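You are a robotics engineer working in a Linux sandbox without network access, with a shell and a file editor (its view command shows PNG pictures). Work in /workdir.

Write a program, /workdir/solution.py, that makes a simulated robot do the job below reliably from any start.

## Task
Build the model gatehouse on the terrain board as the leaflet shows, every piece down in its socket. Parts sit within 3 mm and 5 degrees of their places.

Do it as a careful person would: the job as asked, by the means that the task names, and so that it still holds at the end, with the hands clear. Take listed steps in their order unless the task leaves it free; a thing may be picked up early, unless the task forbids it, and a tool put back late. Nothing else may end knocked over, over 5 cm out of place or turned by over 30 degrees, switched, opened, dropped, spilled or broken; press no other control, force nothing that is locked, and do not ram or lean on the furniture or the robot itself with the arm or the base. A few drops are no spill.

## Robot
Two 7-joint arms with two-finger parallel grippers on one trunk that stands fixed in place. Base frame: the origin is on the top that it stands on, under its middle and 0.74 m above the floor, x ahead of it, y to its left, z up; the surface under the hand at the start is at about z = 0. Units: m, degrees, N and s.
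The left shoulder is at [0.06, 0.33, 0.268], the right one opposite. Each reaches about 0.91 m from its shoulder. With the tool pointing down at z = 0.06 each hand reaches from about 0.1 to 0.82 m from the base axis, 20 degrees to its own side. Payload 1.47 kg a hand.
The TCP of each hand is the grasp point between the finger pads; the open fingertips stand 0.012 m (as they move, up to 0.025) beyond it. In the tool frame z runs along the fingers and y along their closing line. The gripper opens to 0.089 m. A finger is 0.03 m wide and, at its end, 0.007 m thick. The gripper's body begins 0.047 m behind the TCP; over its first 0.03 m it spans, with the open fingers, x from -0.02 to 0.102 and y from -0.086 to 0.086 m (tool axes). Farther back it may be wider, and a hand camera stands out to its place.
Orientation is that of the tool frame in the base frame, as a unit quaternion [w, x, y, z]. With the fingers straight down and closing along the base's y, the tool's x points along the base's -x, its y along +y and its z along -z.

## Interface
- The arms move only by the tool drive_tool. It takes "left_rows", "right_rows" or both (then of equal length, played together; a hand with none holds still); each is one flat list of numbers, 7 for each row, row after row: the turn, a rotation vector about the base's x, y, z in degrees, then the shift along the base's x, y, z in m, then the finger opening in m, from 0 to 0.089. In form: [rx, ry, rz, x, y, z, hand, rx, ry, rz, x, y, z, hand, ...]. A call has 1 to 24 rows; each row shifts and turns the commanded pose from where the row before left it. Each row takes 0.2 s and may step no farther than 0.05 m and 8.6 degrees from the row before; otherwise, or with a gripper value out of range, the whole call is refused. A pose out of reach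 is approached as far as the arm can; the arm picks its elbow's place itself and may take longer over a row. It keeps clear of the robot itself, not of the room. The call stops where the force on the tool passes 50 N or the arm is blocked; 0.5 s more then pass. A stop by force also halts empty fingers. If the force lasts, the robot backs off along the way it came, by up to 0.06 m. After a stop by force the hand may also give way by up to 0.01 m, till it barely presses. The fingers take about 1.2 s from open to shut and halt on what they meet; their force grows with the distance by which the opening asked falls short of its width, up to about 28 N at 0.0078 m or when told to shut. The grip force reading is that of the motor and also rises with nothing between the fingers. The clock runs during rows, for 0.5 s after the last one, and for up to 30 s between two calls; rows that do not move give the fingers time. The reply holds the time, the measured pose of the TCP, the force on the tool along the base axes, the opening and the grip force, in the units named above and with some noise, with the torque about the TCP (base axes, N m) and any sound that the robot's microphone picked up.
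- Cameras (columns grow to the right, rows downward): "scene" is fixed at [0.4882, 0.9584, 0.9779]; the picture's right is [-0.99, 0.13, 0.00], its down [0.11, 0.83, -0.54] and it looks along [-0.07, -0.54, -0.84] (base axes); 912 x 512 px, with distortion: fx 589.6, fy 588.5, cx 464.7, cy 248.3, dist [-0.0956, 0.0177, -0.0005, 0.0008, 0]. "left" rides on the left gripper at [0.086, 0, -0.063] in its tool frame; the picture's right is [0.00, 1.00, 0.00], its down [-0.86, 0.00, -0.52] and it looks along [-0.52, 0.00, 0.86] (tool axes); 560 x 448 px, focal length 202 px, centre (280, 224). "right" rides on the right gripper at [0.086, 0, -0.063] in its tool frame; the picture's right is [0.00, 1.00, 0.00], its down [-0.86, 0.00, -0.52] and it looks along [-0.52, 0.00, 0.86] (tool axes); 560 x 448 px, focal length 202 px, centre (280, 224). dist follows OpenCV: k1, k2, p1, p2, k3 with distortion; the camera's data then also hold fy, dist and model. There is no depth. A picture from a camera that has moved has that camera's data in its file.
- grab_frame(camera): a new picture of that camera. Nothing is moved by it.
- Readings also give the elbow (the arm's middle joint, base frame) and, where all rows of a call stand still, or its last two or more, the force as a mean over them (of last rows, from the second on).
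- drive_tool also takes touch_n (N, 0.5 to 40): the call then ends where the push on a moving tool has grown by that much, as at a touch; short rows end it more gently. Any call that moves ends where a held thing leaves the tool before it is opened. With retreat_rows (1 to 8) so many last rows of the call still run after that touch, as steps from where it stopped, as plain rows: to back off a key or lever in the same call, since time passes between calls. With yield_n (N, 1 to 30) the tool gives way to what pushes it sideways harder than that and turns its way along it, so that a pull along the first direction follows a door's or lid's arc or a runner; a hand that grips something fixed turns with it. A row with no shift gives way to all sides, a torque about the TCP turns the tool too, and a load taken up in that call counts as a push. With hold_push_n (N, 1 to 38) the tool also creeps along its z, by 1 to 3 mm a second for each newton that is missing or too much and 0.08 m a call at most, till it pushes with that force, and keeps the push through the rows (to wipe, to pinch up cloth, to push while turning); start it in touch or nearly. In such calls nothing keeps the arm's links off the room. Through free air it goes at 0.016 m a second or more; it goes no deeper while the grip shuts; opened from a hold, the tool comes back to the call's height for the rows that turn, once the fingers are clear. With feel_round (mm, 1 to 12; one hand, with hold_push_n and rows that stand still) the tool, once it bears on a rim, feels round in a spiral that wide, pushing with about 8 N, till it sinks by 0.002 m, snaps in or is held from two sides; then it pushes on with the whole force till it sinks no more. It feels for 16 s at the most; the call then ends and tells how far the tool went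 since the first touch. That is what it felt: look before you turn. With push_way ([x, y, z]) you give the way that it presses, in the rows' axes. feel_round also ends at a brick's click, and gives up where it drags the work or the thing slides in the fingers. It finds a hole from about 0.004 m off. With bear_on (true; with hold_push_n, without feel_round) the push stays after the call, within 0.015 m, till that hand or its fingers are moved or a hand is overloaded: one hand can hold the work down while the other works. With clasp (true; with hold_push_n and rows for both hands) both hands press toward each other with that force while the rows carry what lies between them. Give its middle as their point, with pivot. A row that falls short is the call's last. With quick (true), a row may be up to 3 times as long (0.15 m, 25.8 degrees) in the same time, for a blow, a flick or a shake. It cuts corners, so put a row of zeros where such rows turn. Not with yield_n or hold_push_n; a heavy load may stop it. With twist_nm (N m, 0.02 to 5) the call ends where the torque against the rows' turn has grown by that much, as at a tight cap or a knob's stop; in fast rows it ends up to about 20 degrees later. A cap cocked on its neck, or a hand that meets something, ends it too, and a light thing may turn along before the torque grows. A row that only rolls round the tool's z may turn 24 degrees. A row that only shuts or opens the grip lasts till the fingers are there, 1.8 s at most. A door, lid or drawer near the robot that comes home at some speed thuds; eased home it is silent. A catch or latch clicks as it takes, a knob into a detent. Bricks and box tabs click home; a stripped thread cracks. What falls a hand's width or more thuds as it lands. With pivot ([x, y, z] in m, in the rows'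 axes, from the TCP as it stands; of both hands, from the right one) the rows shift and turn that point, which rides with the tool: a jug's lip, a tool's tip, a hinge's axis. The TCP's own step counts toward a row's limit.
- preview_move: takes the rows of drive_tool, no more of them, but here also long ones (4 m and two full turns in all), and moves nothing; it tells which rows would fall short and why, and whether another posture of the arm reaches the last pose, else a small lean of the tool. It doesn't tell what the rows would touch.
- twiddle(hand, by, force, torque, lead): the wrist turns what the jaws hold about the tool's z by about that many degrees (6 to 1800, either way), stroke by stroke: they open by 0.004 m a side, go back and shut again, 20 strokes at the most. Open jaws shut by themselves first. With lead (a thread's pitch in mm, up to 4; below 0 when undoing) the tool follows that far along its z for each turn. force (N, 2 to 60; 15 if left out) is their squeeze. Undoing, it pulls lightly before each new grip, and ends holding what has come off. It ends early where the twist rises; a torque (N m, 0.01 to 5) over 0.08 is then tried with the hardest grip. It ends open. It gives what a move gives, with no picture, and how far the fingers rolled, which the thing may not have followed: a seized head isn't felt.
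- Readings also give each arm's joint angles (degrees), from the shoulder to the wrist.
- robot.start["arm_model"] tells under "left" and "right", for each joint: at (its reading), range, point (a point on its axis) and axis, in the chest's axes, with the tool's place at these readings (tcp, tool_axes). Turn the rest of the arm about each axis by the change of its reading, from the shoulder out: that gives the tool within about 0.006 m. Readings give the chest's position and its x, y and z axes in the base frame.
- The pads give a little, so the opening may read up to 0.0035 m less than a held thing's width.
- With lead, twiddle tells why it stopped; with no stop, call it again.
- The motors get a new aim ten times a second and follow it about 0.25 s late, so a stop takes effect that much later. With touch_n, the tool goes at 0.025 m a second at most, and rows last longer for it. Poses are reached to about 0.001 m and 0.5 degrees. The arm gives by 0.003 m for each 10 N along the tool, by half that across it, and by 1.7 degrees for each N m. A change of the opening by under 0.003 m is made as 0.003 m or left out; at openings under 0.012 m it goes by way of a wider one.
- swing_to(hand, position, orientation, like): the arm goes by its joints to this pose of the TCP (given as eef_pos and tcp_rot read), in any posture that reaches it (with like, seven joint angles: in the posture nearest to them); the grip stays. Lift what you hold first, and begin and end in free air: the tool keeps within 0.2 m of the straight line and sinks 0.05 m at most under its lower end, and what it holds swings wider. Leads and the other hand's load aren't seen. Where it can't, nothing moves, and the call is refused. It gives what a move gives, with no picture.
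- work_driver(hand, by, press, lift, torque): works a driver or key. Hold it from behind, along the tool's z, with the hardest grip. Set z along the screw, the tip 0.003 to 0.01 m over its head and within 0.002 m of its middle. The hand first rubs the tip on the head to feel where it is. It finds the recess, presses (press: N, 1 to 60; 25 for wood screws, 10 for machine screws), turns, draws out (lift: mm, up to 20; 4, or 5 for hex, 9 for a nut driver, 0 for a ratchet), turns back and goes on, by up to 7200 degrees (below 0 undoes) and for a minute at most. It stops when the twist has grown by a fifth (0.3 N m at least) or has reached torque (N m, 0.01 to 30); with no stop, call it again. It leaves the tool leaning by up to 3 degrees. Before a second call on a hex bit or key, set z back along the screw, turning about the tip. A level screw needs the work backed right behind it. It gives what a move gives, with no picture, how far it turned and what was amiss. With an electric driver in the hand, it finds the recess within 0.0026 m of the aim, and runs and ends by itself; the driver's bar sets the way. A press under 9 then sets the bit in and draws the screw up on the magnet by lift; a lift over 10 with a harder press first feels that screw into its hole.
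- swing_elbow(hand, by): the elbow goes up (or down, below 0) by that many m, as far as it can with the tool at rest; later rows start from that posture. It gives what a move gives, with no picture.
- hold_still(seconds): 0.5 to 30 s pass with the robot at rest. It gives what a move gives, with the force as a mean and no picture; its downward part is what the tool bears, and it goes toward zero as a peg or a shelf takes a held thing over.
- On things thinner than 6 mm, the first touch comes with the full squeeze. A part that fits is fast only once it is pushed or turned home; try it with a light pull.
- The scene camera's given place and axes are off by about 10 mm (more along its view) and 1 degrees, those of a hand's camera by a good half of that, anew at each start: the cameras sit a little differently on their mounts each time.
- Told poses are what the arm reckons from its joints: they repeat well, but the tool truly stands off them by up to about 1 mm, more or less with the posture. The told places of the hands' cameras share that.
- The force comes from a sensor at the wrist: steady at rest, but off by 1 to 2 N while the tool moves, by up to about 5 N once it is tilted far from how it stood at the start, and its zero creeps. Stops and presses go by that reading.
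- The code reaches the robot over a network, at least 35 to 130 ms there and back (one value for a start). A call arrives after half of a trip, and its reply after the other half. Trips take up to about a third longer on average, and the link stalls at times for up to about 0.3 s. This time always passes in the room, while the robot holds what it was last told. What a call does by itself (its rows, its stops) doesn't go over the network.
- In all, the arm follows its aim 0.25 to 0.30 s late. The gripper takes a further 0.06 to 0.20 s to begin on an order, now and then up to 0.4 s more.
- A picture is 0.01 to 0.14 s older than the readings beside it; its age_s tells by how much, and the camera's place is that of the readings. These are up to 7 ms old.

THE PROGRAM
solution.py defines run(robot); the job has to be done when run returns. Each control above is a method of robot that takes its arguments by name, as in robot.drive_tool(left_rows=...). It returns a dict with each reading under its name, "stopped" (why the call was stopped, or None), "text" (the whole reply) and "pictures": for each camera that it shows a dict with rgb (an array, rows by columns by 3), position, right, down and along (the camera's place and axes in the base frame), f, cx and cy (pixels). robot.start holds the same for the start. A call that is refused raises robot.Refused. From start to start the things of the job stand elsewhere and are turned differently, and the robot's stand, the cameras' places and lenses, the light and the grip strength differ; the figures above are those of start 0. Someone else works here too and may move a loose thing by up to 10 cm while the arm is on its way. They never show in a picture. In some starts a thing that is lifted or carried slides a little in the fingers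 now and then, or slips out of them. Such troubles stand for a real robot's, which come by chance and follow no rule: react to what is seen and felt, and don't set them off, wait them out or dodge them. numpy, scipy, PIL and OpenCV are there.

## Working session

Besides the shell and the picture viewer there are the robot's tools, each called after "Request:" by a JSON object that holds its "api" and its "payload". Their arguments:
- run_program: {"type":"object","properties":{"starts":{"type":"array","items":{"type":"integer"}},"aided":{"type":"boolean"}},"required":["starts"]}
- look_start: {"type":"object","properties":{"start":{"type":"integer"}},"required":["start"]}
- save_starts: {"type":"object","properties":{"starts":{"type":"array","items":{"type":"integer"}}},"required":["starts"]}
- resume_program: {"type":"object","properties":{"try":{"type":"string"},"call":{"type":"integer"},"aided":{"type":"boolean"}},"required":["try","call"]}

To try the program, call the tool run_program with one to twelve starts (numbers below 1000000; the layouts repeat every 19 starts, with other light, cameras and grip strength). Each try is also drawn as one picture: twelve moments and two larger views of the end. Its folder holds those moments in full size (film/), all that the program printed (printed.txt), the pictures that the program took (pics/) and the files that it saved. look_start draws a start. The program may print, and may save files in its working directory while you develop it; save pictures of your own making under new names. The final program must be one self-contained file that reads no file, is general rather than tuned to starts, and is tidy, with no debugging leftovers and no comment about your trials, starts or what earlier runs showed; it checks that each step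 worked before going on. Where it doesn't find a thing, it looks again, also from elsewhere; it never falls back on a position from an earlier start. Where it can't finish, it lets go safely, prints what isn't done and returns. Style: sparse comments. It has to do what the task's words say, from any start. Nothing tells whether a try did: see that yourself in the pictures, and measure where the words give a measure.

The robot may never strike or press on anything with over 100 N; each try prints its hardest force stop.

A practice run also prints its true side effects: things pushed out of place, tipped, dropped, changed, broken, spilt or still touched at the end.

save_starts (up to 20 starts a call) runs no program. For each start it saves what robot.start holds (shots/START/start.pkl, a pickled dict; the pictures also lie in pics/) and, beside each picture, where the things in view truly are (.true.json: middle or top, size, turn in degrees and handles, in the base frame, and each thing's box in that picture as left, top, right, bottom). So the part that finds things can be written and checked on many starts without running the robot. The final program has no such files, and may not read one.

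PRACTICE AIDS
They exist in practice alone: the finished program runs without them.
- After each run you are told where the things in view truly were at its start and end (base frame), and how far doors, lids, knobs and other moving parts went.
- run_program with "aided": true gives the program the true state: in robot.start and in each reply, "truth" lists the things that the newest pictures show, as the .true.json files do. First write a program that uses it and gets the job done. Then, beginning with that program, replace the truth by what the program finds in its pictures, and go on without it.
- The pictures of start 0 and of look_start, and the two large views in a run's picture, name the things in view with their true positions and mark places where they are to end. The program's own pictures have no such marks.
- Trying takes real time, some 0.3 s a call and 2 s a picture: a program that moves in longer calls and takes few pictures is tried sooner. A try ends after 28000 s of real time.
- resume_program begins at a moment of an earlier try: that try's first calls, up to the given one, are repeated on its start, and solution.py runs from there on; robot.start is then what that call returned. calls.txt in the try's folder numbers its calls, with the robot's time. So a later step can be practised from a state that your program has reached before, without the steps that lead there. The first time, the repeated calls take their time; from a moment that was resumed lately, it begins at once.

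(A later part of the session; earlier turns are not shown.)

```bash
cd /workdir && cat src/f_survey.py
```

```text
# ---------------------------------------------------------------- finding things

AIM = unit(np.array([-0.28, 0, 0.96]))
CELL = 0.01
TABLE = grid(np.arange(-0.8, 1.4, CELL), np.arange(-1.3, 1.3, CELL))
LEAFLET_HEIGHT, LOOSE_HEIGHT = 0.275, 0.09


def layer(height):
    """The table and all up to that height over it, with room left for the shoulders."""
    boxes = box(4, 4, -0.5, min(height, 0.15), None)
    if height > 0.15:
        boxes += pierced(box(4, 4, 0, height, None), [(0.34, 0.34, *SHOULDER[hand][:2]) for hand in HANDS])
    return Solid.boxes(*(np.array([b[k:k + 3] for b in boxes]) for k in (0, 3)))


def find_board(views):
    cells = TABLE + BOARD_TOP * MM * UP
    green = ndimage.uniform_filter(on_plane(views, cells, lambda view: view.like('green'), reach=2)[0], 23)
    for cell in peaks(green, 25, 0.08, 3):
        for view in best_views(views, cells[cell], count=3):
            T = search(BOARD, spun(np.eye(4), TABLE[cell], step=4 * DEG), patch(0.056, 0.007), [view])[0][1]
            board = settle(Thing(BOARD, T), [view], (), (0.7, 0.7, 4, 8, 8, 8))
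            if min(evidence(board, [view])) > 0.45:
                return Thing(BOARD, raised(level(board.T), -board.T[2, 3]))


def find_leaflet(views, board):
    """It stands somewhere behind the board and faces it."""
    starts = [board.T @ pose((x, 0.36, 0), rot(2, yaw * DEG)) @ LEAFLET_LEAN
              for x in (-0.15, 0, 0.15) for yaw in range(-30, 31, 3)]
    points = apply(board.T @ pose((0, 0.36, 0)) @ LEAFLET_LEAN, LEAFLET.inner * [1.4, 1, 1])
    views = sorted(views, key=lambda view: -view.shows(points).mean())[:4]
    T = search(LEAFLET, starts, patch(0.09, 0.009), views)[0][1]
    leaflet = settle(Thing(LEAFLET, T), views, (), (0, 0, 4, 10, 10, 0), (8, 5, 3, 2))
    return leaflet if evidence(leaflet, views)[1] > 0.45 else None


def find_top(views, things):
    """The table's top: the rectangle that holds the most wood, as a pose and its half sides."""
    wood, weight = on_plane(views, TABLE, lambda view: view.like('wood'), things, reach=1.5)
    worth = np.where(weight > 0, np.where(wood > 0.7, 1, -0.6), -0.05)
    steps = np.arange(-1.5, 1.5, CELL)
    middle, best = TABLE[worth > 0].mean(0), (-np.inf,)
    for T in pose(middle, rot(2, np.arange(90) * DEG)):
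        cells = (apply(T, grid(steps, steps)) - TABLE[0, 0]) / CELL
        turned = ndimage.map_coordinates(worth, (cells[..., 0], cells[..., 1]), order=0, cval=-1)
        spans = [(len(steps) // 2 - 30, len(steps) // 2 + 30)] * 2
        for axis in (0, 1) * 2:
            run = np.r_[0, np.moveaxis(turned, axis, 0)[:, slice(*spans[1 - axis])].sum(1).cumsum()]
            end = np.argmax(run - np.minimum.accumulate(run))
            spans[axis] = np.argmin(run[:end + 1]), end
        if run[end] - run[spans[1][0]] > best[0]:
            ends = steps[0] + (np.array(spans) - 0.5) * CELL
            best = run[end] - run[spans[1][0]], T @ pose((*ends.mean(1), 0)), np.ptp(ends, axis=1) / 2
    return best[1:]


def sighting(view, board):
    """The view, some points of the board and the pixels at which they show."""
    if view.shows(apply(board.T, BOARD.inner)).mean() < 0.5 or length(view.T[:3, 3] - board.middle) > 0.55:
        return None
    starts = [board.T]
    if view.camera.slack > MM:
        starts = [raised(board.T, z * MM) @ pose(R=rot(2, a * DEG)) for a in (-3, 0, 3) for z in (-14, -7, 0, 7, 14)]
        starts = [T for _, T in search(BOARD, starts, patch(0.04, 0.004), [view])[:3]]
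    fits = [settle(Thing(BOARD, T), [view], (), (2, 2, 3, 10, 10, 10), (8, 5, 3, 2, 1.5, 1.5)) for T in starts]
    seen = max(fits, key=lambda fit: evidence(fit, [view])[0])
    if evidence(seen, [view])[0] > 0.68:
        points = visible_edges(view, seen, limit=150)[0]
        return view, apply(inverse(seen.T), points), view.project(points)


def calibrate(sightings, board):
    """Finds how each hand camera sits on its mount, and the board with it."""
    cameras = list(dict.fromkeys(view.camera for view, *_ in sightings))
    spread = np.r_[np.array([0.1, 0.1, 5, 20, 20, 1]), np.tile([1, 1, 1, 8, 8, 8], len(cameras))]
    spread *= np.tile([DEG] * 3 + [MM] * 3, len(cameras) + 1)

    def misfit(x):
        T, *fixes = map(twist, (x * spread).reshape(-1, 6))
        for camera, fix in zip(cameras, fixes):
            camera.fix = fix
        return np.hstack([x] + [(view.project(apply(board.T @ T, p)) - uv).ravel() / 2 for view, p, uv in sightings])

    x = least_squares(misfit, np.zeros(len(spread)), loss='soft_l1').x
    misfit(x)
    for camera in cameras:
        camera.slack = MM
    return Thing(BOARD, board.T @ twist((x * spread)[:6]))


def merit(thing, views, others):
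    edge, colour = evidence(thing, views, others)
    return edge * np.sqrt(colour)


def heat_map(views, ground, cells, measure, heights, things):
    heat = np.zeros(cells.shape)
    heat[cells] = on_plane(views, ground[cells] + np.outer(heights, UP)[:, None], measure, things, reach=0.6)[0].mean(0)
    return heat


def guesses(shape, rests, views, ground, cells, things, count):
    """Where on these cells of the ground a thing of this shape may rest, each with its merit."""
    height = 2 * min(apply(rest, shape.middle)[2] for rest in rests)
    heat = heat_map(views, ground, cells, lambda view: view.clutter * LIKENESS[shape.body_colours].max(0)[view.codes],
                    np.multiply([0.2, 0.5, 0.8], height), things)
    offsets = patch(max(0.024, 0.5 * shape.size[:2].max()), 0.003)
    for cell in peaks(ndimage.gaussian_filter(heat, shape.size[:2].min() / CELL / 4), 5, 0.12, count):
        near = best_views(views, ground[cell] + height / 2 * UP, things, 3)
        for rest in rests if near else ():
            starts = spun(rest, ground[cell], 2 * np.pi / (len(shape.turns) if abs(rest[2, 2]) > 0.99 else 1))
            for _, T in search(shape, starts, offsets, near)[:2]:
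                fit = settle(Thing(shape, T), near, things)
                yield merit(fit, near, things), fit


def overlaps(thing, others):
    return any(thing.bounds.gap(other.bounds) < -4 * MM and thing.shape.solid.at(thing.T).gap(other.shape.solid.at(other.T)) < -4 * MM
               for other in others)


def beside(things, distance):
    """The cells of the table that lie within a distance of the things."""
    near = np.zeros(TABLE.shape[:2], bool)
    for thing in things:
        near |= outside(apply(inverse(thing.T), TABLE + thing.middle[2] * UP) - thing.shape.middle, thing.shape.size / 2) < distance
    return near


def sort_out(wanted, views, cells, things):
    """The upright things of the wanted shapes that the views show."""
    wanted, found = list(wanted), []
    for floor in (0.55, 0.45, 0.4):
        options = [guess for shape in dict.fromkeys(wanted) for guess in guesses(
            shape, shape.rests[:1], views, TABLE, cells & ~beside(found, 0.008), things + found, 3 + 2 * wanted.count(shape))]
        for worth, thing in sorted(options, key=lambda guess: -guess[0]):
            if worth > floor and thing.shape in wanted and not overlaps(thing, things + found):
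                wanted.remove(thing.shape)
                found.append(thing)
    return found


class Table:
    """What is known of the table, and the looks that find it out."""

    def __init__(self, arms):
        self.arms, self.active, self.rests = arms, None, {}
        self.views = [arms.view(hand, arms.robot.start['pictures'].get(hand)) for hand in HANDS]
        self.board = self.leaflet = self.top = self.half_sides = None
        self.loose, self.placed, self.walls, self.unknown = [], {}, [], []
        self.unseen_height = 0

    def things(self, but=()):
        return [t for t in (self.board, self.leaflet, *self.placed.values(), *self.loose) if t and t not in but]

    def room(self, but=(), unseen_height=None):
        """All but the arms. What has not just been seen may stand anywhere, up to some height."""
        solids = [layer(self.unseen_height if unseen_height is None else unseen_height), MAST, *self.walls, *self.unknown]
        solids += [thing.bounds for thing in self.things(but)]
        return Solid.join(solids + [LEAFLET_STAND.at(self.leaflet.T)] if self.leaflet else solids)

    def other_arm(self, hand):
        """The other arm once it has made way, with the berth that the robot gives it."""
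        other = OTHER[hand]
        body = self.arms.body(other, self.rests.get(other) if self.active == other else None)
        return Solid(body.frames, body.halves, body.pads + 0.035 * (body.frames[0, :, 2, 3] > 0.24))

    def world(self, hand):
        return self.room() + self.other_arm(hand)

    def find_walls(self, doubt):
        """Shuts off all that lies beyond the top, except at the front where one would sit."""
        self.top, self.half_sides = find_top(self.views, [self.leaflet] if self.leaflet else [])
        self.walls = []
        for k in range(4):
            side = self.top @ pose(R=rot(2, k * np.pi / 2))
            shoulders = apply(inverse(side), np.array(list(SHOULDER.values())))[:, 0].max() + 0.148
            if not self.board or side[:3, 0] @ self.board.T[:3, 1] > -0.7:
                beyond = pose((max(self.half_sides[k % 2] - doubt, shoulders) + 0.5, 0, 0))
                self.walls.append(Solid((side @ beyond)[None], (0.5, 3, 2)))

    def choose_rests(self):
        """For each arm a posture in which it is out of the other one's way."""
        turns = np.tile(rot(2, np.arange(-165, 166, 15) * DEG), (2, 1, 1))
        offsets = np.repeat([[0.3, 0, 0.17], [0.3, 0, 0.3]], len(turns) // 2, 0)
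        for hand in HANDS:
            tools = pose(SHOULDER[hand] + (turns @ offsets[..., None])[..., 0], turns @ rot(2, np.pi) @ TOOL_DOWN)
            q, spots = np.array([min(postures(hand, T), key=strain) for T in tools]), tools[:, :3, 3] * [1, 1, 0]
            world = self.room() + STANDS[OTHER[hand]]
            away = np.minimum(length(spots - self.board.middle), length(spots - SHOULDER[OTHER[hand]] * [1, 1, 0]) - 0.25)
            worth = np.minimum(away, 0.55) - 0.06 * np.abs(q[:, 0]) + 40 * self.arms.gaps(hand, q, world)
            for self.rests[hand] in q[np.argsort(-worth)]:
                with suppress(Trouble):
                    self.arms.route(hand, self.rests[hand], world)
                    break

    def make_way(self):
        hand = self.active
        if hand in self.rests:
            self.arms.go(hand, self.rests[hand], self.world(hand))
        self.active = None

    def go(self, hand, q):
        if self.active != hand:
            self.make_way()
            self.active = hand
        self.arms.go(hand, q, self.world(hand))

    def look(self, point, distance, hands=HANDS, earlier=()):
        """A view of the point, from another side than the earlier views; None if no hand gets there."""
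        yaws, tilts = (a.ravel() for a in np.meshgrid(np.arange(0, 360, 30) * DEG, np.arange(-30, 61, 15) * DEG))
        R = rot(2, yaws) @ rot(1, tilts) @ TOOL_DOWN
        tools = pose(point - R @ (CAMERA + AIM * distance), R)
        cost = 2 * np.arccos(-R[:, 2] @ AIM) ** 2 + 0.5 * tilts ** 2
        for view in earlier:
            cost += 2 * np.exp(-(length(R @ AIM - unit(point - view.T[:3, 3])) / 0.3) ** 2)
            cost += 0.7 * np.maximum(R[:, :, 1] @ view.T[:3, 0], 0) ** 2
        sight = Solid.rod(CAMERA + AIM * 0.04, CAMERA + AIM * max(distance - 0.14, 0.05), 0.015).at(tools)
        options = []
        for hand in hands:
            world = self.world(hand)
            clear = (gripper(self.arms.opening(hand)).at(tools).gap(world) > MARGIN) & (sight.gap(world + STANDS[hand]) > 0)
            found = [np.zeros((0, 8))]
            for k in np.flatnonzero(clear):
                q = postures(hand, tools[k])
                total = cost[k] + strain(q) + 0.5 * length((q - self.arms.joints(hand)) * LEVERS) + 0.7 * (hand != self.active)
                found.append(np.column_stack([total, q])[np.argsort(total)[:6:2]])
            found = np.vstack(found)
            options += [(row[0], hand, row[1:]) for row in found[self.arms.gaps(hand, found[:, 1:], world) > MARGIN]]
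        for _, hand, q in sorted(options, key=lambda option: option[0])[:12:3]:
            try:
                self.go(hand, q)
            except Trouble:
                continue
            return self.picture(hand)

    def picture(self, hand):
        self.arms.pause()
        return self.arms.view(hand)

    def look_round(self, hand):
        arms = self.arms
        arms.drive(hand, raised(arms.tool(hand), max(0.37 - arms.tool(hand)[2, 3], 0.01)), step=0.03)
        q = arms.joints(hand)
        for turn in np.array([120, 0, -120]) * np.copysign(DEG, q[6]):
            try:
                arms.go(hand, np.r_[q[:6], turn], self.world(hand))
                self.views.append(self.picture(hand))
            except Trouble:
                continue

    def take_bearings(self):
        for hand in HANDS:
            self.look_round(hand)
        self.unseen_height = LEAFLET_HEIGHT
        spots = list(grid(np.arange(0.3, 0.7, 0.3), np.arange(-0.6, 0.7, 0.3)).reshape(-1, 3))
        while True:
            self.board = self.board or find_board(self.views)
            self.leaflet = self.board and find_leaflet(self.views, self.board)
            self.find_walls(0.015)
            if self.leaflet or not spots:
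                break
            self.views += filter(None, [self.look(spots.pop(), 0.45)])
        if not self.leaflet:
            raise Trouble('the board and its leaflet were not found')
        self.unseen_height = LOOSE_HEIGHT
        self.choose_rests()

    def sight_board(self, hand):
        sightings, earlier = [], []
        for distance in (0.26, 0.22, 0.26, 0.22, 0.3, 0.3):
            view = len(sightings) < 4 and self.look(self.board.middle, distance, [hand], earlier)
            if view:
                earlier.append(view)
                sightings += filter(None, [sighting(view, self.board)])
        self.views += earlier
        return sightings

    def cover(self, wanted, hands, views):
        """Adds views until the wanted cells are seen twice from near by."""
        cells, wanted, new = TABLE + 0.02 * UP, wanted.copy(), list(views)
        times = np.zeros(wanted.shape)
        while True:
            for view in new:
                times += (length(cells - view.T[:3, 3]) < 0.43) & view.shows(cells.reshape(-1, 3), [self.leaflet]).reshape(times.shape)
            lack = wanted * np.maximum(2 - times, 0)
            urge = ndimage.gaussian_filter(lack, 7) * ndimage.binary_opening(lack, np.ones((3, 3)))
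            if not urge.any():
                return views
            point = TABLE[np.unravel_index(urge.argmax(), urge.shape)]
            wanted &= length(TABLE - point) > 0.06
            new = list(filter(None, [self.look(point, 0.28, hands, best_views(views, point, count=2))]))
            views += new

    def open_top(self, inset):
        """The cells of the table's top on which something loose can stand."""
        cells = outside(apply(inverse(self.top), TABLE)[..., :2], self.half_sides) < -inset
        fixed = Solid.join([MAST, *STANDS.values(), self.board.bounds, self.leaflet.bounds, LEAFLET_STAND.at(self.leaflet.T)])
        cells[cells] = Solid(pose(TABLE[cells] + 0.02 * UP)[:, None], 0.0).gap(fixed, inset + MM) > inset
        return cells

    def survey(self):
        self.take_bearings()
        sightings, self.active = [], HANDS[1]
        for hand in HANDS:
            sightings += self.sight_board(hand)
            self.board = calibrate(sightings, self.board)
            self.find_walls(0.005)
            own = length(TABLE - SHOULDER[hand]) <= length(TABLE - SHOULDER[OTHER[hand]])
            self.cover(own & self.open_top(0.025) & (length(TABLE - self.board.middle) < 0.48), [hand], self.views)
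        self.board = calibrate(list(filter(None, (sighting(view, self.board) for view in self.views))), self.board)
        self.leaflet = find_leaflet(self.views, self.board) or self.leaflet
        self.find_walls(0.005)
        self.take_stock()

    def take_stock(self):
        cells = self.open_top(0.015) & (length(TABLE - self.board.middle) < 0.6)
        missing = [step.shape for step in STEPS if step.shape is not PORTCULLIS] + [BLOCK]
        for _ in range(3):
            found = sort_out(missing, self.views, cells & ~beside(self.loose, 0.008), self.things())
            self.loose += found
            for thing in found:
                if self.confirm(thing):
                    missing.remove(thing.shape)
                else:
                    self.loose.remove(thing)
            self.note_unknown()
            if not missing:
                break
            for solid in sorted(self.unknown, key=lambda solid: length(solid.frames[0, 0, :3, 3] - self.board.middle))[:3]:
                point = solid.frames[0, 0, :3, 3]
                self.views += filter(None, [self.look(point, 0.22, earlier=best_views(self.views, point, count=2))])
        for block in [thing for thing in self.loose if thing.shape is BLOCK]:
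            self.loose.append(Thing(PORTCULLIS, block.T @ IN_BLOCK))
        self.note_unknown()

    def confirm(self, thing):
        """Looks closer at a thing unless the views leave no doubt."""
        others = self.things([thing])
        near = best_views(self.views, thing.middle, others, 3)
        if len(near) > 1 and length(near[1].T[:3, 3] - thing.middle) < 0.45 and merit(thing, near, others) > 0.53:
            return True
        view = self.look(thing.middle, 0.2, earlier=near[:1])
        self.views += filter(None, [view])
        return not view or self.sees(thing, view)

    def note_unknown(self):
        """Marks what else stands on the table."""
        cells = self.open_top(0.05) & ~beside(self.loose, 0.02)
        heat = heat_map(self.views, TABLE, cells, lambda view: view.clutter, [0.005, 0.02], self.things())
        labels, count = ndimage.label(ndimage.binary_opening(heat > 0.7, np.ones((3, 3))))
        self.unknown = []
        for k in range(count):
            middle, sides, angle = cv2.minAreaRect(TABLE[labels == k + 1][:, :2].astype(np.float32))
            self.unknown.append(Solid(pose((*middle, 0.025), rot(2, angle * DEG))[None], np.r_[np.add(sides, 0.02), 0.05] / 2))

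    def sees(self, thing, view, floor=0.45):
        """Whether the view shows the thing about where it was; if so, its place is brought up to date."""
        others, pivot = self.things([thing]), pose(thing.middle)
        starts = pivot @ pose(R=rot(2, np.arange(-8, 9, 4) * DEG)) @ inverse(pivot) @ thing.T
        fits = [settle(Thing(thing.shape, T), [view], others)
                for T in (thing.T, search(thing.shape, starts, patch(0.009, 0.0015), [view])[0][1])]
        worth, fit = max(((merit(fit, [view], others), fit) for fit in fits), key=lambda guess: guess[0])
        if worth > floor:
            thing.T = fit.T
        return worth > floor

    def seek(self, shape, point):
        """Looks for a thing in widening circles round a point, however it lies."""
        ground = TABLE + beside([self.board], 0)[..., None] * BOARD_TOP * MM * UP
        top, views = self.open_top(0) | beside([self.board], 0.01), []
        for radius in (0.05, 0.14, 0.25, 0.45, 0.8):
            self.cover(top & (length(TABLE - point * [1, 1, 0]) < radius), HANDS, views)
            cells = top & (length(TABLE - point * [1, 1, 0]) < radius + 0.1) & ~beside(self.loose, 0)
            things = self.things([self.board])
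            options = [guess for guess in guesses(shape, shape.rests, views, ground, cells, things, 3 + int(5 * radius))
                       if not overlaps(guess[1], things)]
            worth, thing = max(options, key=lambda guess: guess[0], default=(0, None))
            if worth > 0.45:
                self.unknown = [solid for solid in self.unknown if solid.gap(thing.bounds) > 0.005]
                self.loose.append(thing)
                return thing
        raise Trouble(f'a {shape.name} was not found')
```

```bash
cd /workdir && cat src/g_plan.py src/h_build.py; echo ------; cat tail_dbg.py; echo -----; cat build.py edit.py dev.py
```

```text
# ---------------------------------------------------------------- choosing how to take a piece

PAD = grid(np.arange(-16.5, 17, 3) * MM, np.arange(-46.5, 2, 3) * MM)[..., :2]
LEEWAY, RELEASE = 0.018, 0.008


Grasps = namedtuple('Grasps', 'tools widths depths costs kinds')
Reach = namedtuple('Reach', 'cost empty laden')
Move = namedtuple('Move', 'cost hand source take target leave')


@lru_cache(None)
def grasps(shape):
    """All ways to pinch a shape, once for each of its turns. A depth tells how far the hand has to back out."""
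    lo, hi = (shape.solid.frames[0, :, :3, 3] + sign * shape.solid.halves for sign in (-1, 1))
    cells = grid(*[np.arange(-150, 151) * MM] * 2)[:, :, None, :2] + 0.1 * MM
    firm = (np.abs(PAD[..., 0]) < 0.014) & (PAD[..., 1] < -MM) & (PAD[..., 1] > -0.03)
    found = []
    for axis in range(4 // len(shape.turns)):
        plane = [1 - axis, 2]
        widths = (((cells > lo[:, plane]) & (cells < hi[:, plane])).all(-1) * 2 * hi[:, axis]).max(-1)
        span = round((shape.size[1 - axis] / 2 + 0.012) / 0.004)
        tips = grid(np.arange(-span, span + 1) * 0.004, np.arange(-0.0185, shape.size[2] + 0.02, 0.004))[..., :2].reshape(-1, 2)
        for pitch in np.arange(0, 360, 15) * DEG:
            R = rot(2, (1 - axis) * np.pi / 2) @ rot(1, pitch) @ TOOL_DOWN
            points = tips[:, None, None] + PAD @ R[plane][:, [0, 2]].T
            met = widths[tuple(np.moveaxis(np.round(points / MM).astype(int) + 150, -1, 0))]
            width = met.max((1, 2))
            touch = firm & (met > width[:, None, None] - 0.5 * MM)
            k = np.flatnonzero((width > 0) & (touch.sum((1, 2)) >= 6))
            width, touch, points, count = width[k], touch[k], points[k], touch[k].sum((1, 2))
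            centre = (points * touch[..., None]).sum((1, 2)) / count[:, None]
            spread = (length(points - centre[:, None, None]) * touch).sum((1, 2)) / count
            lever = length((centre - shape.balance[plane]) * [1, 0.3])
            tip = tips[k] @ np.eye(3)[plane]
            tools = pose(tip - np.outer(tip_reach(width), R[:, 2]), R)
            depth = tip @ R[:, 2] - (shape.corners @ R[:, 2]).min()
            cost = (0.004 + 0.3 * lever) / spread + 6 / count + 8 * np.maximum(width - 0.06, 0) + 3 * depth
            good = (gripper(width + RELEASE).at(tools).gap(shape.solid, 0.004) > 0.003) & (cost < 4)
            found.append([a[good] for a in (tools, width, depth + 0.008, cost, np.full(len(k), len(found)))])
    tools, widths, depths, costs, kinds = (np.concatenate(a) for a in zip(*found))
    return Grasps(np.vstack(shape.turns[:, None] @ tools), *(np.tile(a, len(shape.turns)) for a in (widths, depths, costs)),
                  np.hstack([kinds + turn * len(found) for turn in range(len(shape.turns))]))


def rise(solid, world):
    """How far a solid has to go up to be well clear."""
    heights = np.arange(0.01, 0.25, 0.01)
    return heights[np.argmax(np.r_[solid.at(pose(np.outer(heights, UP))).gap(world)[:-1], 1] > MARGIN + 0.002)]


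class Station:
    """A place at which a piece is taken or left, and the grasps that have room there."""

    def __init__(self, table, piece, but, play):
        self.table, self.piece, self.grasps = table, piece, grasps(piece.shape)
        self.room, self.aloft = table.room(but, 0), table.room(but)
        self.tools = piece.T @ self.grasps.tools
        self.openings = np.minimum(self.grasps.widths + play, WIDE_OPEN)
        downward = -self.tools[:, 2, 2]
        k = np.flatnonzero(downward > -0.05)
        k = k[fingers(self.grasps.widths[k]).at(self.tools[k]).gap(self.room, 0.003) > 0.002]
        gap = gripper(self.openings[k]).at(self.tools[k]).gap(self.room, 0.008)
        self.costs = np.full(len(self.tools), np.inf)
        self.costs[k] = np.where(gap > 0.002, 2.5 * (1 - downward[k]) + 0.6 * (1 - gap / 0.008) ** 2, np.inf)
        self.reach = lru_cache(None)(self.reach)

    def reach(self, hand, k):
        """The best way for an arm to get there with this grasp: its postures aloft, empty and laden."""
        tool, q = self.tools[k], postures(hand, self.tools[k])
        if not len(q):
            return None
        empty, laden = gripper(self.openings[k]), gripper(self.grasps.widths[k]).at(tool) + self.piece.bounds
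        away, lift = backed(tool, self.grasps.depths[k]), rise(laden, self.aloft)
        ways = ([tool, backed(tool, self.grasps.depths[k] / 2), away,
                 raised(away, rise(empty.at(away), self.aloft + self.piece.bounds))],
                [raised(tool, share * lift) for share in (0.33, 0.67, 1)])
        if empty.at(np.vstack(ways)).gap(self.room).min() < 0.002:
            return None
        q, other = q[np.argsort(strain(q))[:24:2]], self.table.other_arm(hand)
        cost, ends = np.zeros(len(q)), [q] * 2
        for n, way in enumerate(ways):
            for T in way:
                ends[n], arrived = follow(hand, ends[n], T)
                frames = link_frames(hand, ends[n])
                solid = empty.at(frames[-1])
                gap = np.minimum(arm_gap(hand, frames, solid, self.room + other), solid.gap(other))
                cost = np.maximum(cost, np.where(arrived & (gap > 0.008), strain(ends[n]) + 2 * (1 - gap / 0.03) ** 2, np.inf))
                if cost.min() == np.inf:
                    return None
        return Reach(cost.min(), *(end[cost.argmin()] for end in ends))


def best_move(source, target):
    """The best way to carry a piece from one station to another, if there is any."""
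    ways, options, best = source.grasps, [], None
    count = len(ways.tools)
    for shift in range(0, count, count // len(source.piece.shape.turns)):
        cost = ways.costs + source.costs + np.roll(target.costs, -shift)
        order = np.argsort(cost)[:np.isfinite(cost).sum()]
        options += [(cost[k], k, (k + shift) % count) for k in order[np.unique(ways.kinds[order], return_index=True)[1]]]
    for (cost, take, leave), hand in itertools.product(sorted(options), HANDS):
        if best and cost + 0.3 > best.cost:
            break
        if len(postures(hand, source.tools[take])) and (end := target.reach(hand, leave)) and (start := source.reach(hand, take)):
            cost += 0.5 * (start.cost + end.cost) + 0.3 * length((start.laden - end.laden) * LEVERS)
            cost += 0.3 * (hand != source.table.active)
            if not best or cost < best.cost:
                best = Move(cost, hand, source, take, target, leave)
    return best


# ---------------------------------------------------------------- building

class Builder:
    def __init__(self, robot):
        self.arms = Arms(robot)
        self.table = Table(self.arms)

    def seat(self, n):
        """Where piece n belongs, given how the piece that bears it sits."""
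        host = self.host(n)
        if host is None:
            return self.table.board.T @ STEPS[n].place
        return self.table.placed[host].T @ inverse(STEPS[host].place) @ STEPS[n].place

    @staticmethod
    def host(n):
        return max((k for k in range(n) if np.allclose(STEPS[k].place[:2, 3], STEPS[n].place[:2, 3])), default=None)

    def plan(self, n):
        """A move that brings a piece to its socket, or else to a spot from which it gets there."""
        table, shape = self.table, STEPS[n].shape
        pieces = [thing for thing in table.loose if thing.shape is shape] or [table.seek(shape, table.board.middle)]
        socket = Station(table, Thing(shape, self.seat(n)), [], RELEASE)
        sources = [Station(table, piece, [piece], LEEWAY) for piece in pieces]
        moves = list(filter(None, (best_move(source, socket) for source in sources)))
        if moves:
            return min(moves, key=lambda move: move.cost), True
        raise Trouble(f'there is no way to take the {shape.name}')

    def check_round(self, piece, view):
        """Makes sure that the piece and its neighbours are still where they were."""
        table = self.table
        near = [thing for thing in table.loose if thing is not piece and length(thing.middle - piece.middle) < 0.2
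                and view.shows(apply(thing.T, thing.shape.inner), table.things([thing])).mean() > 0.8]
        gone = [thing for thing in near if not table.sees(thing, view, 0.25)] + [piece] * (not table.sees(piece, view, 0.4))
        for thing in gone:
            table.loose.remove(thing)
            self.lost.append(thing)
        if gone:
            raise Trouble(f'the {gone[-1].shape.name} is not where it was')

    def approach(self, hand, *goals, step=0.02, touch=5):
        if self.arms.drive(hand, *goals, step=step, touch_n=touch):
            raise Trouble('the hand met something')

    def withdraw(self, hand, depth=0.0):
        arms = self.arms
        away = backed(arms.tool(hand), depth)
        arms.drive(hand, away, raised(away, rise(arms.loaded_gripper(hand).at(away), self.table.room())))

    def take(self, move):
        arms, table, hand, source = self.arms, self.table, move.hand, move.source
        piece, (grasp, width, depth, *_) = source.piece, (a[move.take] for a in source.grasps)
        arms.grip(hand, WIDE_OPEN)
        table.go(hand, source.reach(hand, move.take).empty)
        self.check_round(piece, table.picture(hand))
        self.approach(hand, backed(piece.T @ grasp, depth + 0.01))
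        self.check_round(piece, table.picture(hand))
        arms.grip(hand, source.openings[move.take])
        self.approach(hand, backed(piece.T @ grasp, depth), piece.T @ grasp, step=0.004, touch=4)
        arms.grip(hand, 0)
        if abs(arms.opening(hand) - width) > 0.0035:
            arms.grip(hand, source.openings[move.take])
            raise Trouble(f'the fingers did not close on the {piece.shape.name} as they should')
        table.loose.remove(piece)
        miss = inverse(arms.tool(hand)) @ piece.T @ grasp
        miss = pose(miss[:3, 3] * [1, 0, 1], rot(1, turn_between(np.eye(4), miss)[1]))
        arms.held[hand], arms.grasped = Thing(piece.shape, miss @ inverse(source.grasps.tools[move.leave])), width
        self.withdraw(hand)

    def see_held(self, hand, view):
        """Where the view shows the held piece. It can have slid down, or turned, between the pads."""
        held, tool = self.arms.held[hand], view.tool
        pads = pose(apply(tool, 0.012 * UP), np.column_stack([np.cross(tool[:3, 1], UP), tool[:3, 1], UP]))
        slides = grid(np.arange(-6, 6.1, 1.5) * MM, np.arange(-15, 6.1, 1.5) * MM).reshape(-1, 3) @ pads[:3, [0, 2, 1]].T
        starts = pads @ pose(R=rot(1, np.arange(-21, 22, 3) * DEG)) @ inverse(pads) @ tool @ held.T
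        kept, slid = Thing(held.shape, tool @ held.T), Thing(held.shape, search(held.shape, starts, slides, [view])[0][1])
        kept.T = align([kept], [view], (), pads, (0.3, 0.7, 0.5, 0.3, 1, 1.5), (3, 2, 1.5)) @ kept.T
        slid.T = align([slid], [view], (), pads, (0.3, 2, 0.5, 1, 1, 1.5), (3, 2, 1.5)) @ slid.T
        if merit(slid, [view], ()) < merit(kept, [view], ()) + 0.06:
            return kept
        held.T = inverse(tool) @ slid.T
        return slid

    def see_model(self, view, point, others):
        """Brings the model's place up to date and gives what remains of its offset in this view."""
        model = [self.table.board, *self.table.placed.values()]
        pivot = pose(point)
        motion = align(model, [view], self.table.loose + others, pivot, (0.4, 0.4, 2, 4, 4, 1.5), (8, 5, 3, 2, 1.5))
        seen = motion @ pivot
        flat = raised(level(seen), point[2] - seen[2, 3]) @ inverse(pivot)
        for thing in model:
            thing.T = flat @ thing.T
        return motion @ inverse(flat)

    def aim(self, n, hand):
        """The tool's pose with the held piece in its socket, as a picture from here has it."""
        table, view = self.table, self.table.picture(hand)
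        held = self.see_held(hand, view)
        rim = raised(self.seat(n), STEPS[n].depth)[:3, 3]
        rest = self.see_model(view, rim, [held])
        seat = rest @ self.seat(n)
        if (host := table.placed.get(self.host(n))):
            seen = Thing(host.shape, rest @ host.T)
            seat = align([seen], [view], table.things([host]) + [held], pose(rim), (0, 0, 1, 1, 1, 0.5), (3, 2, 1.5)) @ seat
        return raised(level(raised(seat, STEPS[n].depth)), -STEPS[n].depth) @ inverse(held.T) @ view.tool

    def insert(self, n, hand):
        arms, depth = self.arms, STEPS[n].depth
        seated = self.aim(n, hand)
        self.approach(hand, raised(seated, arms.tool(hand)[2, 3] - seated[2, 3]), raised(seated, depth + 0.005))
        for along, across in ((0, 0), (0, 0), (1.4, 0), (-1.4, 0), (0, 1.2), (0, -1.2), (2.6, 0), (-2.6, 0)):
            seated = self.aim(n, hand)
            seated = pose((along * np.cross(seated[:3, 1], UP) + across * seated[:3, 1]) * MM) @ seated
            arms.drive(hand, raised(seated, depth + 0.003), raised(seated, -MM), step=0.0015, touch_n=3)
            if arms.tool(hand)[2, 3] - seated[2, 3] < 0.003:
                return
            arms.drive(hand, raised(arms.tool(hand), seated[2, 3] + depth + 0.005 - arms.tool(hand)[2, 3]))
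        raise Trouble(f'the {STEPS[n].shape.name} does not go into its socket')

    def place(self, n, move):
        arms, table, hand = self.arms, self.table, move.hand
        table.go(hand, move.target.reach(hand, move.leave).laden)
        self.insert(n, hand)
        table.placed[n], arms.held[hand] = Thing(STEPS[n].shape, self.seat(n)), None
        arms.grip(hand, move.target.openings[move.leave])
        self.withdraw(hand, move.target.grasps.depths[move.leave])
        self.verify(n, table.picture(hand))

    def verify(self, n, view):
        piece = self.table.placed[n]
        rest = self.see_model(view, piece.middle, [])
        others = self.table.things([piece])
        fit = settle(Thing(piece.shape, rest @ piece.T), [view], others, (0, 0, 1.5, 1, 1, 0), (3, 2, 1.5))
        return merit(fit, [view], others)

    def build(self):
        self.lost = []
        self.table.survey()
        for n in range(len(STEPS)):
            move, final = self.plan(n)
            self.take(move)
            self.place(n, move)
        self.table.make_way()
------

# ---- development harness
import pickle, time, traceback
LOG = {'shots': [], 'notes': []}
LINES = []
def note(*a):
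    LINES.append(' '.join(str(x) for x in a))
def mm(v): return np.round(np.asarray(v) * 1000, 1).tolist()
def dg(v): return np.round(np.degrees(v), 1).tolist()
_view, _call, _drive = Arms.view, Arms.call, Arms.drive
BUILDER = [None]
def snapshot():
    b = BUILDER[0]
    if not b: return None
    t = b.table
    return dict(board=t.board and t.board.T, leaflet=t.leaflet and t.leaflet.T, loose=[(x.shape.name, x.T) for x in t.loose], placed={k: x.T for k, x in t.placed.items()})
def _logged_view(self, name, picture=None):
    truth = self.state.get('truth')
    if picture is None:
        reply = self.robot.grab_frame(camera=name); picture = reply['pictures'][name]; truth = reply.get('truth')
    view = _view(self, name, picture)
    view.number = len(LOG['shots'])
    note('  picture', view.number, name)
    LOG['shots'].append(dict(name=name, picture=picture, truth=truth, fix=self.cameras[name].fix.copy(), world=snapshot(),
                             held={h: t and (t.shape.name, t.T) for h, t in self.held.items()},
                             state={k: v for k, v in self.state.items() if k not in ('pictures', 'arm_model', 'truth')}))
    return view
Arms.view = _logged_view
CALLS = [0]
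def _logged_call(self, control, **a):
    CALLS[0] += 1
    try:
        return _call(self, control, **a)
    except Trouble as e:
        note('  !call', control, e); raise
    finally:
        if control == 'swing_to' and self.state['stopped']: note('  swing stopped', self.state['stopped'])
Arms.call = _logged_call
def _logged_drive(self, hand, *a, **k):
    before = self.tool(hand); goal = a[-1]
    stopped = _drive(self, hand, *a, **k)
    T = self.tool(hand)
    note('  drive', mm(goal[:3, 3] - before[:3, 3]), 'miss', mm(T[:3, 3] - goal[:3, 3]), dg(turn_between(goal, T)), 'F', self.force(hand).round(1).tolist(), 'w', mm(self.opening(hand)), stopped[:40])
    return stopped
Arms.drive = _logged_drive
def spy(cls, name, tell):
    old = getattr(cls, name)
    def new(self, *a, **k):
        try:
            out = old(self, *a, **k)
        except Exception as e:
            note('!', name, type(e).__name__, e); raise
        try:
            text = tell(self, out, *a)
        except Exception as e:
            text = f'{name} spy {e!r}'
        if text: note(text)
        return out
    setattr(cls, name, new)
def _plan(b, out, n):
    m = out[0]; g = m.source.grasps.tools[m.take]
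    return f'STEP {n} {STEPS[n].shape.name} t={b.arms.state["time_s"]:.0f} {m.hand} cost {m.cost:.1f} at {m.source.piece.middle.round(2).tolist()} grasp {mm(g[:3,3])} z {g[:3,2].round(2).tolist()} final {out[1]}'
spy(Builder, 'plan', _plan)
_see_held = Builder.see_held
def _logged_held(b, hand, view):
    before = b.arms.held[hand].T.copy(); fit = _see_held(b, hand, view); LOG['shots'][view.number]['held_fit'] = fit.T; D = inverse(view.tool) @ fit.T @ inverse(before)
    note('  held', 'kept' if np.allclose(before, b.arms.held[hand].T) else 'SLID', mm(D[:3, 3]), dg(turn_between(np.eye(4), D)), 'ev', np.round(evidence(fit, [view]), 2).tolist())
    return fit
Builder.see_held = _logged_held
_sees = Table.sees
def _logged_sees(t, thing, view, *a):
    before = thing.T.copy(); ok = _sees(t, thing, view, *a)
    worth = merit(thing, [view], t.things([thing]))
    if not ok or worth < .5 or not a or a[0] > .3: note('  sees', thing.shape.name, ok, mm(thing.T[:3, 3] - before[:3, 3]), dg(turn_between(before, thing.T)[2]), round(worth, 2))
    return ok
Table.sees = _logged_sees
_see_model = Builder.see_model
def _logged_model(b, view, point, others):
    before = b.table.board.T.copy(); rest = _see_model(b, view, point, others); D = b.table.board.T @ inverse(before)
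    note('  model moved', mm(apply(D, point) - point), dg(turn_between(np.eye(4), D)[2]), 'rest', mm(apply(rest, point) - point), dg(turn_between(np.eye(4), rest)), 'ev', round(evidence(Thing(BOARD, rest @ b.table.board.T), [view], b.table.things([b.table.board]) + others)[0], 2))
    return rest
Builder.see_model = _logged_model
spy(Builder, 'verify', lambda b, out, *a: f'  verified {out}')
spy(Table, 'take_stock', lambda t, out: f'stock {len(t.loose)} unknown {[(s.frames[0,0,:2,3].round(2).tolist(), (s.halves[0,:2]*2).round(2).tolist()) for s in t.unknown]}')
spy(Table, 'seek', lambda t, out, *a: f'  found {out.shape.name} {out.middle.round(3).tolist()} up {out.T[2,:3].round(2).tolist()}')
def finish(b, t0):
    t = b.table
    LOG.update(board=t.board and t.board.T, leaflet=t.leaflet and t.leaflet.T, fix={k: c.fix for k, c in b.arms.cameras.items()}, top=t.top, half=t.half_sides, rests=t.rests, world=snapshot())
    print('placed', len(t.placed), 'views', len(LOG['shots']), 'calls', CALLS[0], 'time', b.arms.state['time_s'], 'real', round(time.time() - t0), 'cpu', round(time.process_time()))
    pickle.dump(LOG, open('log.pkl', 'wb')); open('notes.txt', 'w').write('\n'.join(LINES) + '\n')
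def run(robot):
    t0 = time.time()
    b = BUILDER[0] = Builder(robot)
    try:
        b.build()
    except Exception:
        print(traceback.format_exc()[-600:])
    finish(b, t0)
-----
import sys,lib
s=lib.source()
for f in sys.argv[1:]: s+=open(f).read()
open('/workdir/solution.py','w').write(s.rstrip()+'\n')
compile(s,'x','exec');print(len(s.splitlines()),'lines')
def sub(p,a,b):
    p='/workdir/'+p;s=open(p).read(); assert s.count(a)==1,(p,a,s.count(a)); open(p,'w').write(s.replace(a,b))
def between(p,a,b,new):
    p='/workdir/'+p;s=open(p).read(); i=s.index(a); j=s.index(b,i+1) if b else len(s); open(p,'w').write(s[:i]+new+s[j:])
import lib;lib.load(globals())
import pickle,time,json
from tr import truth
NAMES={'grey tower storey':GREY,'beige tower storey':BEIGE,'battlement':BATTLEMENT,'yellow banner':BANNER,'red roof':ROOF,'gate arch':ARCH,'portcullis':PORTCULLIS,'curtain wall':WALL,'wooden bridge':BRIDGE,'treasure chest':CHEST,'slotted block':BLOCK,'terrain board':BOARD,'gatehouse leaflet':LEAFLET}
def thing_of(t):
    s=NAMES.get(t['name'])
    if s is None: return None
    T=pose(t['centre'][:2]+[t['foot_top_z'][0]],rot(2,t['yaw']*DEG))
    return Thing(s,T@LEAFLET_LEAN if s is LEAFLET else T)
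def robot_solid(d,cam,pad=0.0):
    out=[MAST]
    for h in HANDS:
        F=link_frames(h,np.radians(d[h+'_joint angles'])*JOINT_SIGN[h]);w=np.array(d[h+'_grip_width'])
        g=(PALM+fingers(w) if h==cam else gripper(w)).at(F[-1]);g.pads=g.pads+pad
        out+=[STANDS[h],g]+link_solids(h,F)
    return Solid.join(out)
def start_views(i):
    d=pickle.load(open(f'shots/{i}/start.pkl','rb'))
    return [View(d['pictures'][c],Camera(),robot_solid(d,c,.005)) for c in ('scene','left','right')]
def draw(view,things,K=1,others=(),crop=None,size=300):
    im=np.clip(view.rgb,0,255)[...,::-1].copy();im[~view.free]=im[~view.free]*.5+[60,0,60];im=(255*(im/255.)**.8).astype(np.uint8)
    o=np.zeros(2);sz=(int(im.shape[1]*K),int(im.shape[0]*K))
    if crop is not None:
        uv=view.project(apply(crop.T,crop.shape.corners));m=(uv.min(0)+uv.max(0))/2;r=(uv.max(0)-uv.min(0)).max()/2*1.25+6;K=size/2/r;o=size/2-K*m;sz=(size,size)
    im=cv2.warpAffine(im,np.array([[K,0,o[0]],[0,K,o[1]]],float),sz,flags=cv2.INTER_CUBIC)
    for t in things:
        p,_=visible_edges(view,t,[x for x in (*things,*others) if x is not t])
        for u in view.project(p)*K+o: cv2.circle(im,tuple(u.round().astype(int).tolist()),1 if K>2.5 else 0,(0,255,0) if t.shape is not BOARD else (0,0,255),-1)
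    return im
def sheet(ims,cols,name='v/a.png'):
    h=max(i.shape[0] for i in ims);w=max(i.shape[1] for i in ims)
    ims=[np.pad(i,((0,h-i.shape[0]),(0,w-i.shape[1]),(0,0))) for i in ims]
    while len(ims)%cols: ims.append(ims[0]*0)
    cv2.imwrite(name,np.vstack([np.hstack(ims[k:k+cols]) for k in range(0,len(ims),cols)]))
class FakeRobot:
    class Refused(Exception): pass
    def __init__(s,start): s.start=start
def load_log(d,fix=True):
    L=pickle.load(open(d+'/log.pkl','rb'));arms=Arms(FakeRobot(L['shots'][0]['state']))
    if fix and 'fix' in L:
        for k,f in [(k,L['fix'][k]) for k in HANDS]: arms.cameras[k].fix=f;arms.cameras[k].slack=MM
    V=[]
    for s in L['shots']:
        arms.state=s['state'];v=arms.view(s['name'],s['picture']);v.name=s['name'];v.shot=s;V.append(v)
    return L,arms,V
def log_truth(L,shots=None):
    out=[]
    for s in shots or L['shots']:
        for t in s['truth'] or []:
            if not any(o['name']==t['name'] and np.allclose(o['centre'],t['centre'],atol=.002) for o in out): out.append(t)
    return out
def table_from(d):
    L,arms,V=load_log(d);arms.robot.start=dict(L['shots'][0]['state'],pictures={s['name']:s['picture'] for s in L['shots'][:2]})
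    t=Table(arms);t.views=V;t.board=Thing(BOARD,L['board']);t.leaflet=Thing(LEAFLET,L['leaflet']);t.rests=L['rests'];t.unseen_height=LOOSE_HEIGHT;t.find_walls(.005)
    return L,arms,t
def truth_table(i):
    d=pickle.load(open(f'shots/{i}/start.pkl','rb'));arms=Arms(FakeRobot(d));t=Table(arms)
    import glob;logs=sorted(glob.glob(f'runs/00[78]_start{i}/log.pkl'))
    T=[x for x in map(thing_of,log_truth(pickle.load(open(logs[-1],'rb'))) if logs else truth(i)) if x]
    t.board=[x for x in T if x.shape is BOARD][0];lf=[x for x in T if x.shape is LEAFLET]
    t.leaflet=lf[0] if lf else Thing(LEAFLET,t.board.T@pose((0,.36,0))@LEAFLET_LEAN)
    t.loose=[x for x in T if x.shape not in (BOARD,LEAFLET)]
    global find_top
    old=find_top;find_top=lambda *a:(t.board.T@pose((0,.06,0)),np.array([.75,.45]));t.find_walls(.005);find_top=old
    t.unseen_height=LOOSE_HEIGHT;t.choose_rests()
    for h in HANDS: d[h+'_joint angles']=np.degrees(t.rests[h])*JOINT_SIGN[h]
    return t
SHAPES={s.name:s for s in NAMES.values()}
def world_of(shot):
    w=shot['world'];return Thing(BOARD,w['board']),[Thing(SHAPES[n],T) for n,T in w['loose']],{k:Thing(STEPS[k].shape,T) for k,T in w['placed'].items()}
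def tool_of(shot):
    a=Arms(FakeRobot(shot['state']));return a.tool(shot['name'])
def held_of(shot):
    h=shot['held'][shot['name']];return h and Thing(SHAPES[h[0]],tool_of(shot)@h[1])
def one_view(L,k):
    s=L['shots'][k];arms=Arms(FakeRobot(s['state']));arms.cameras[s['name']].fix=s['fix'];arms.cameras[s['name']].slack=MM
    v=arms.view(s['name'],s['picture']);v.shot=s;return v
```

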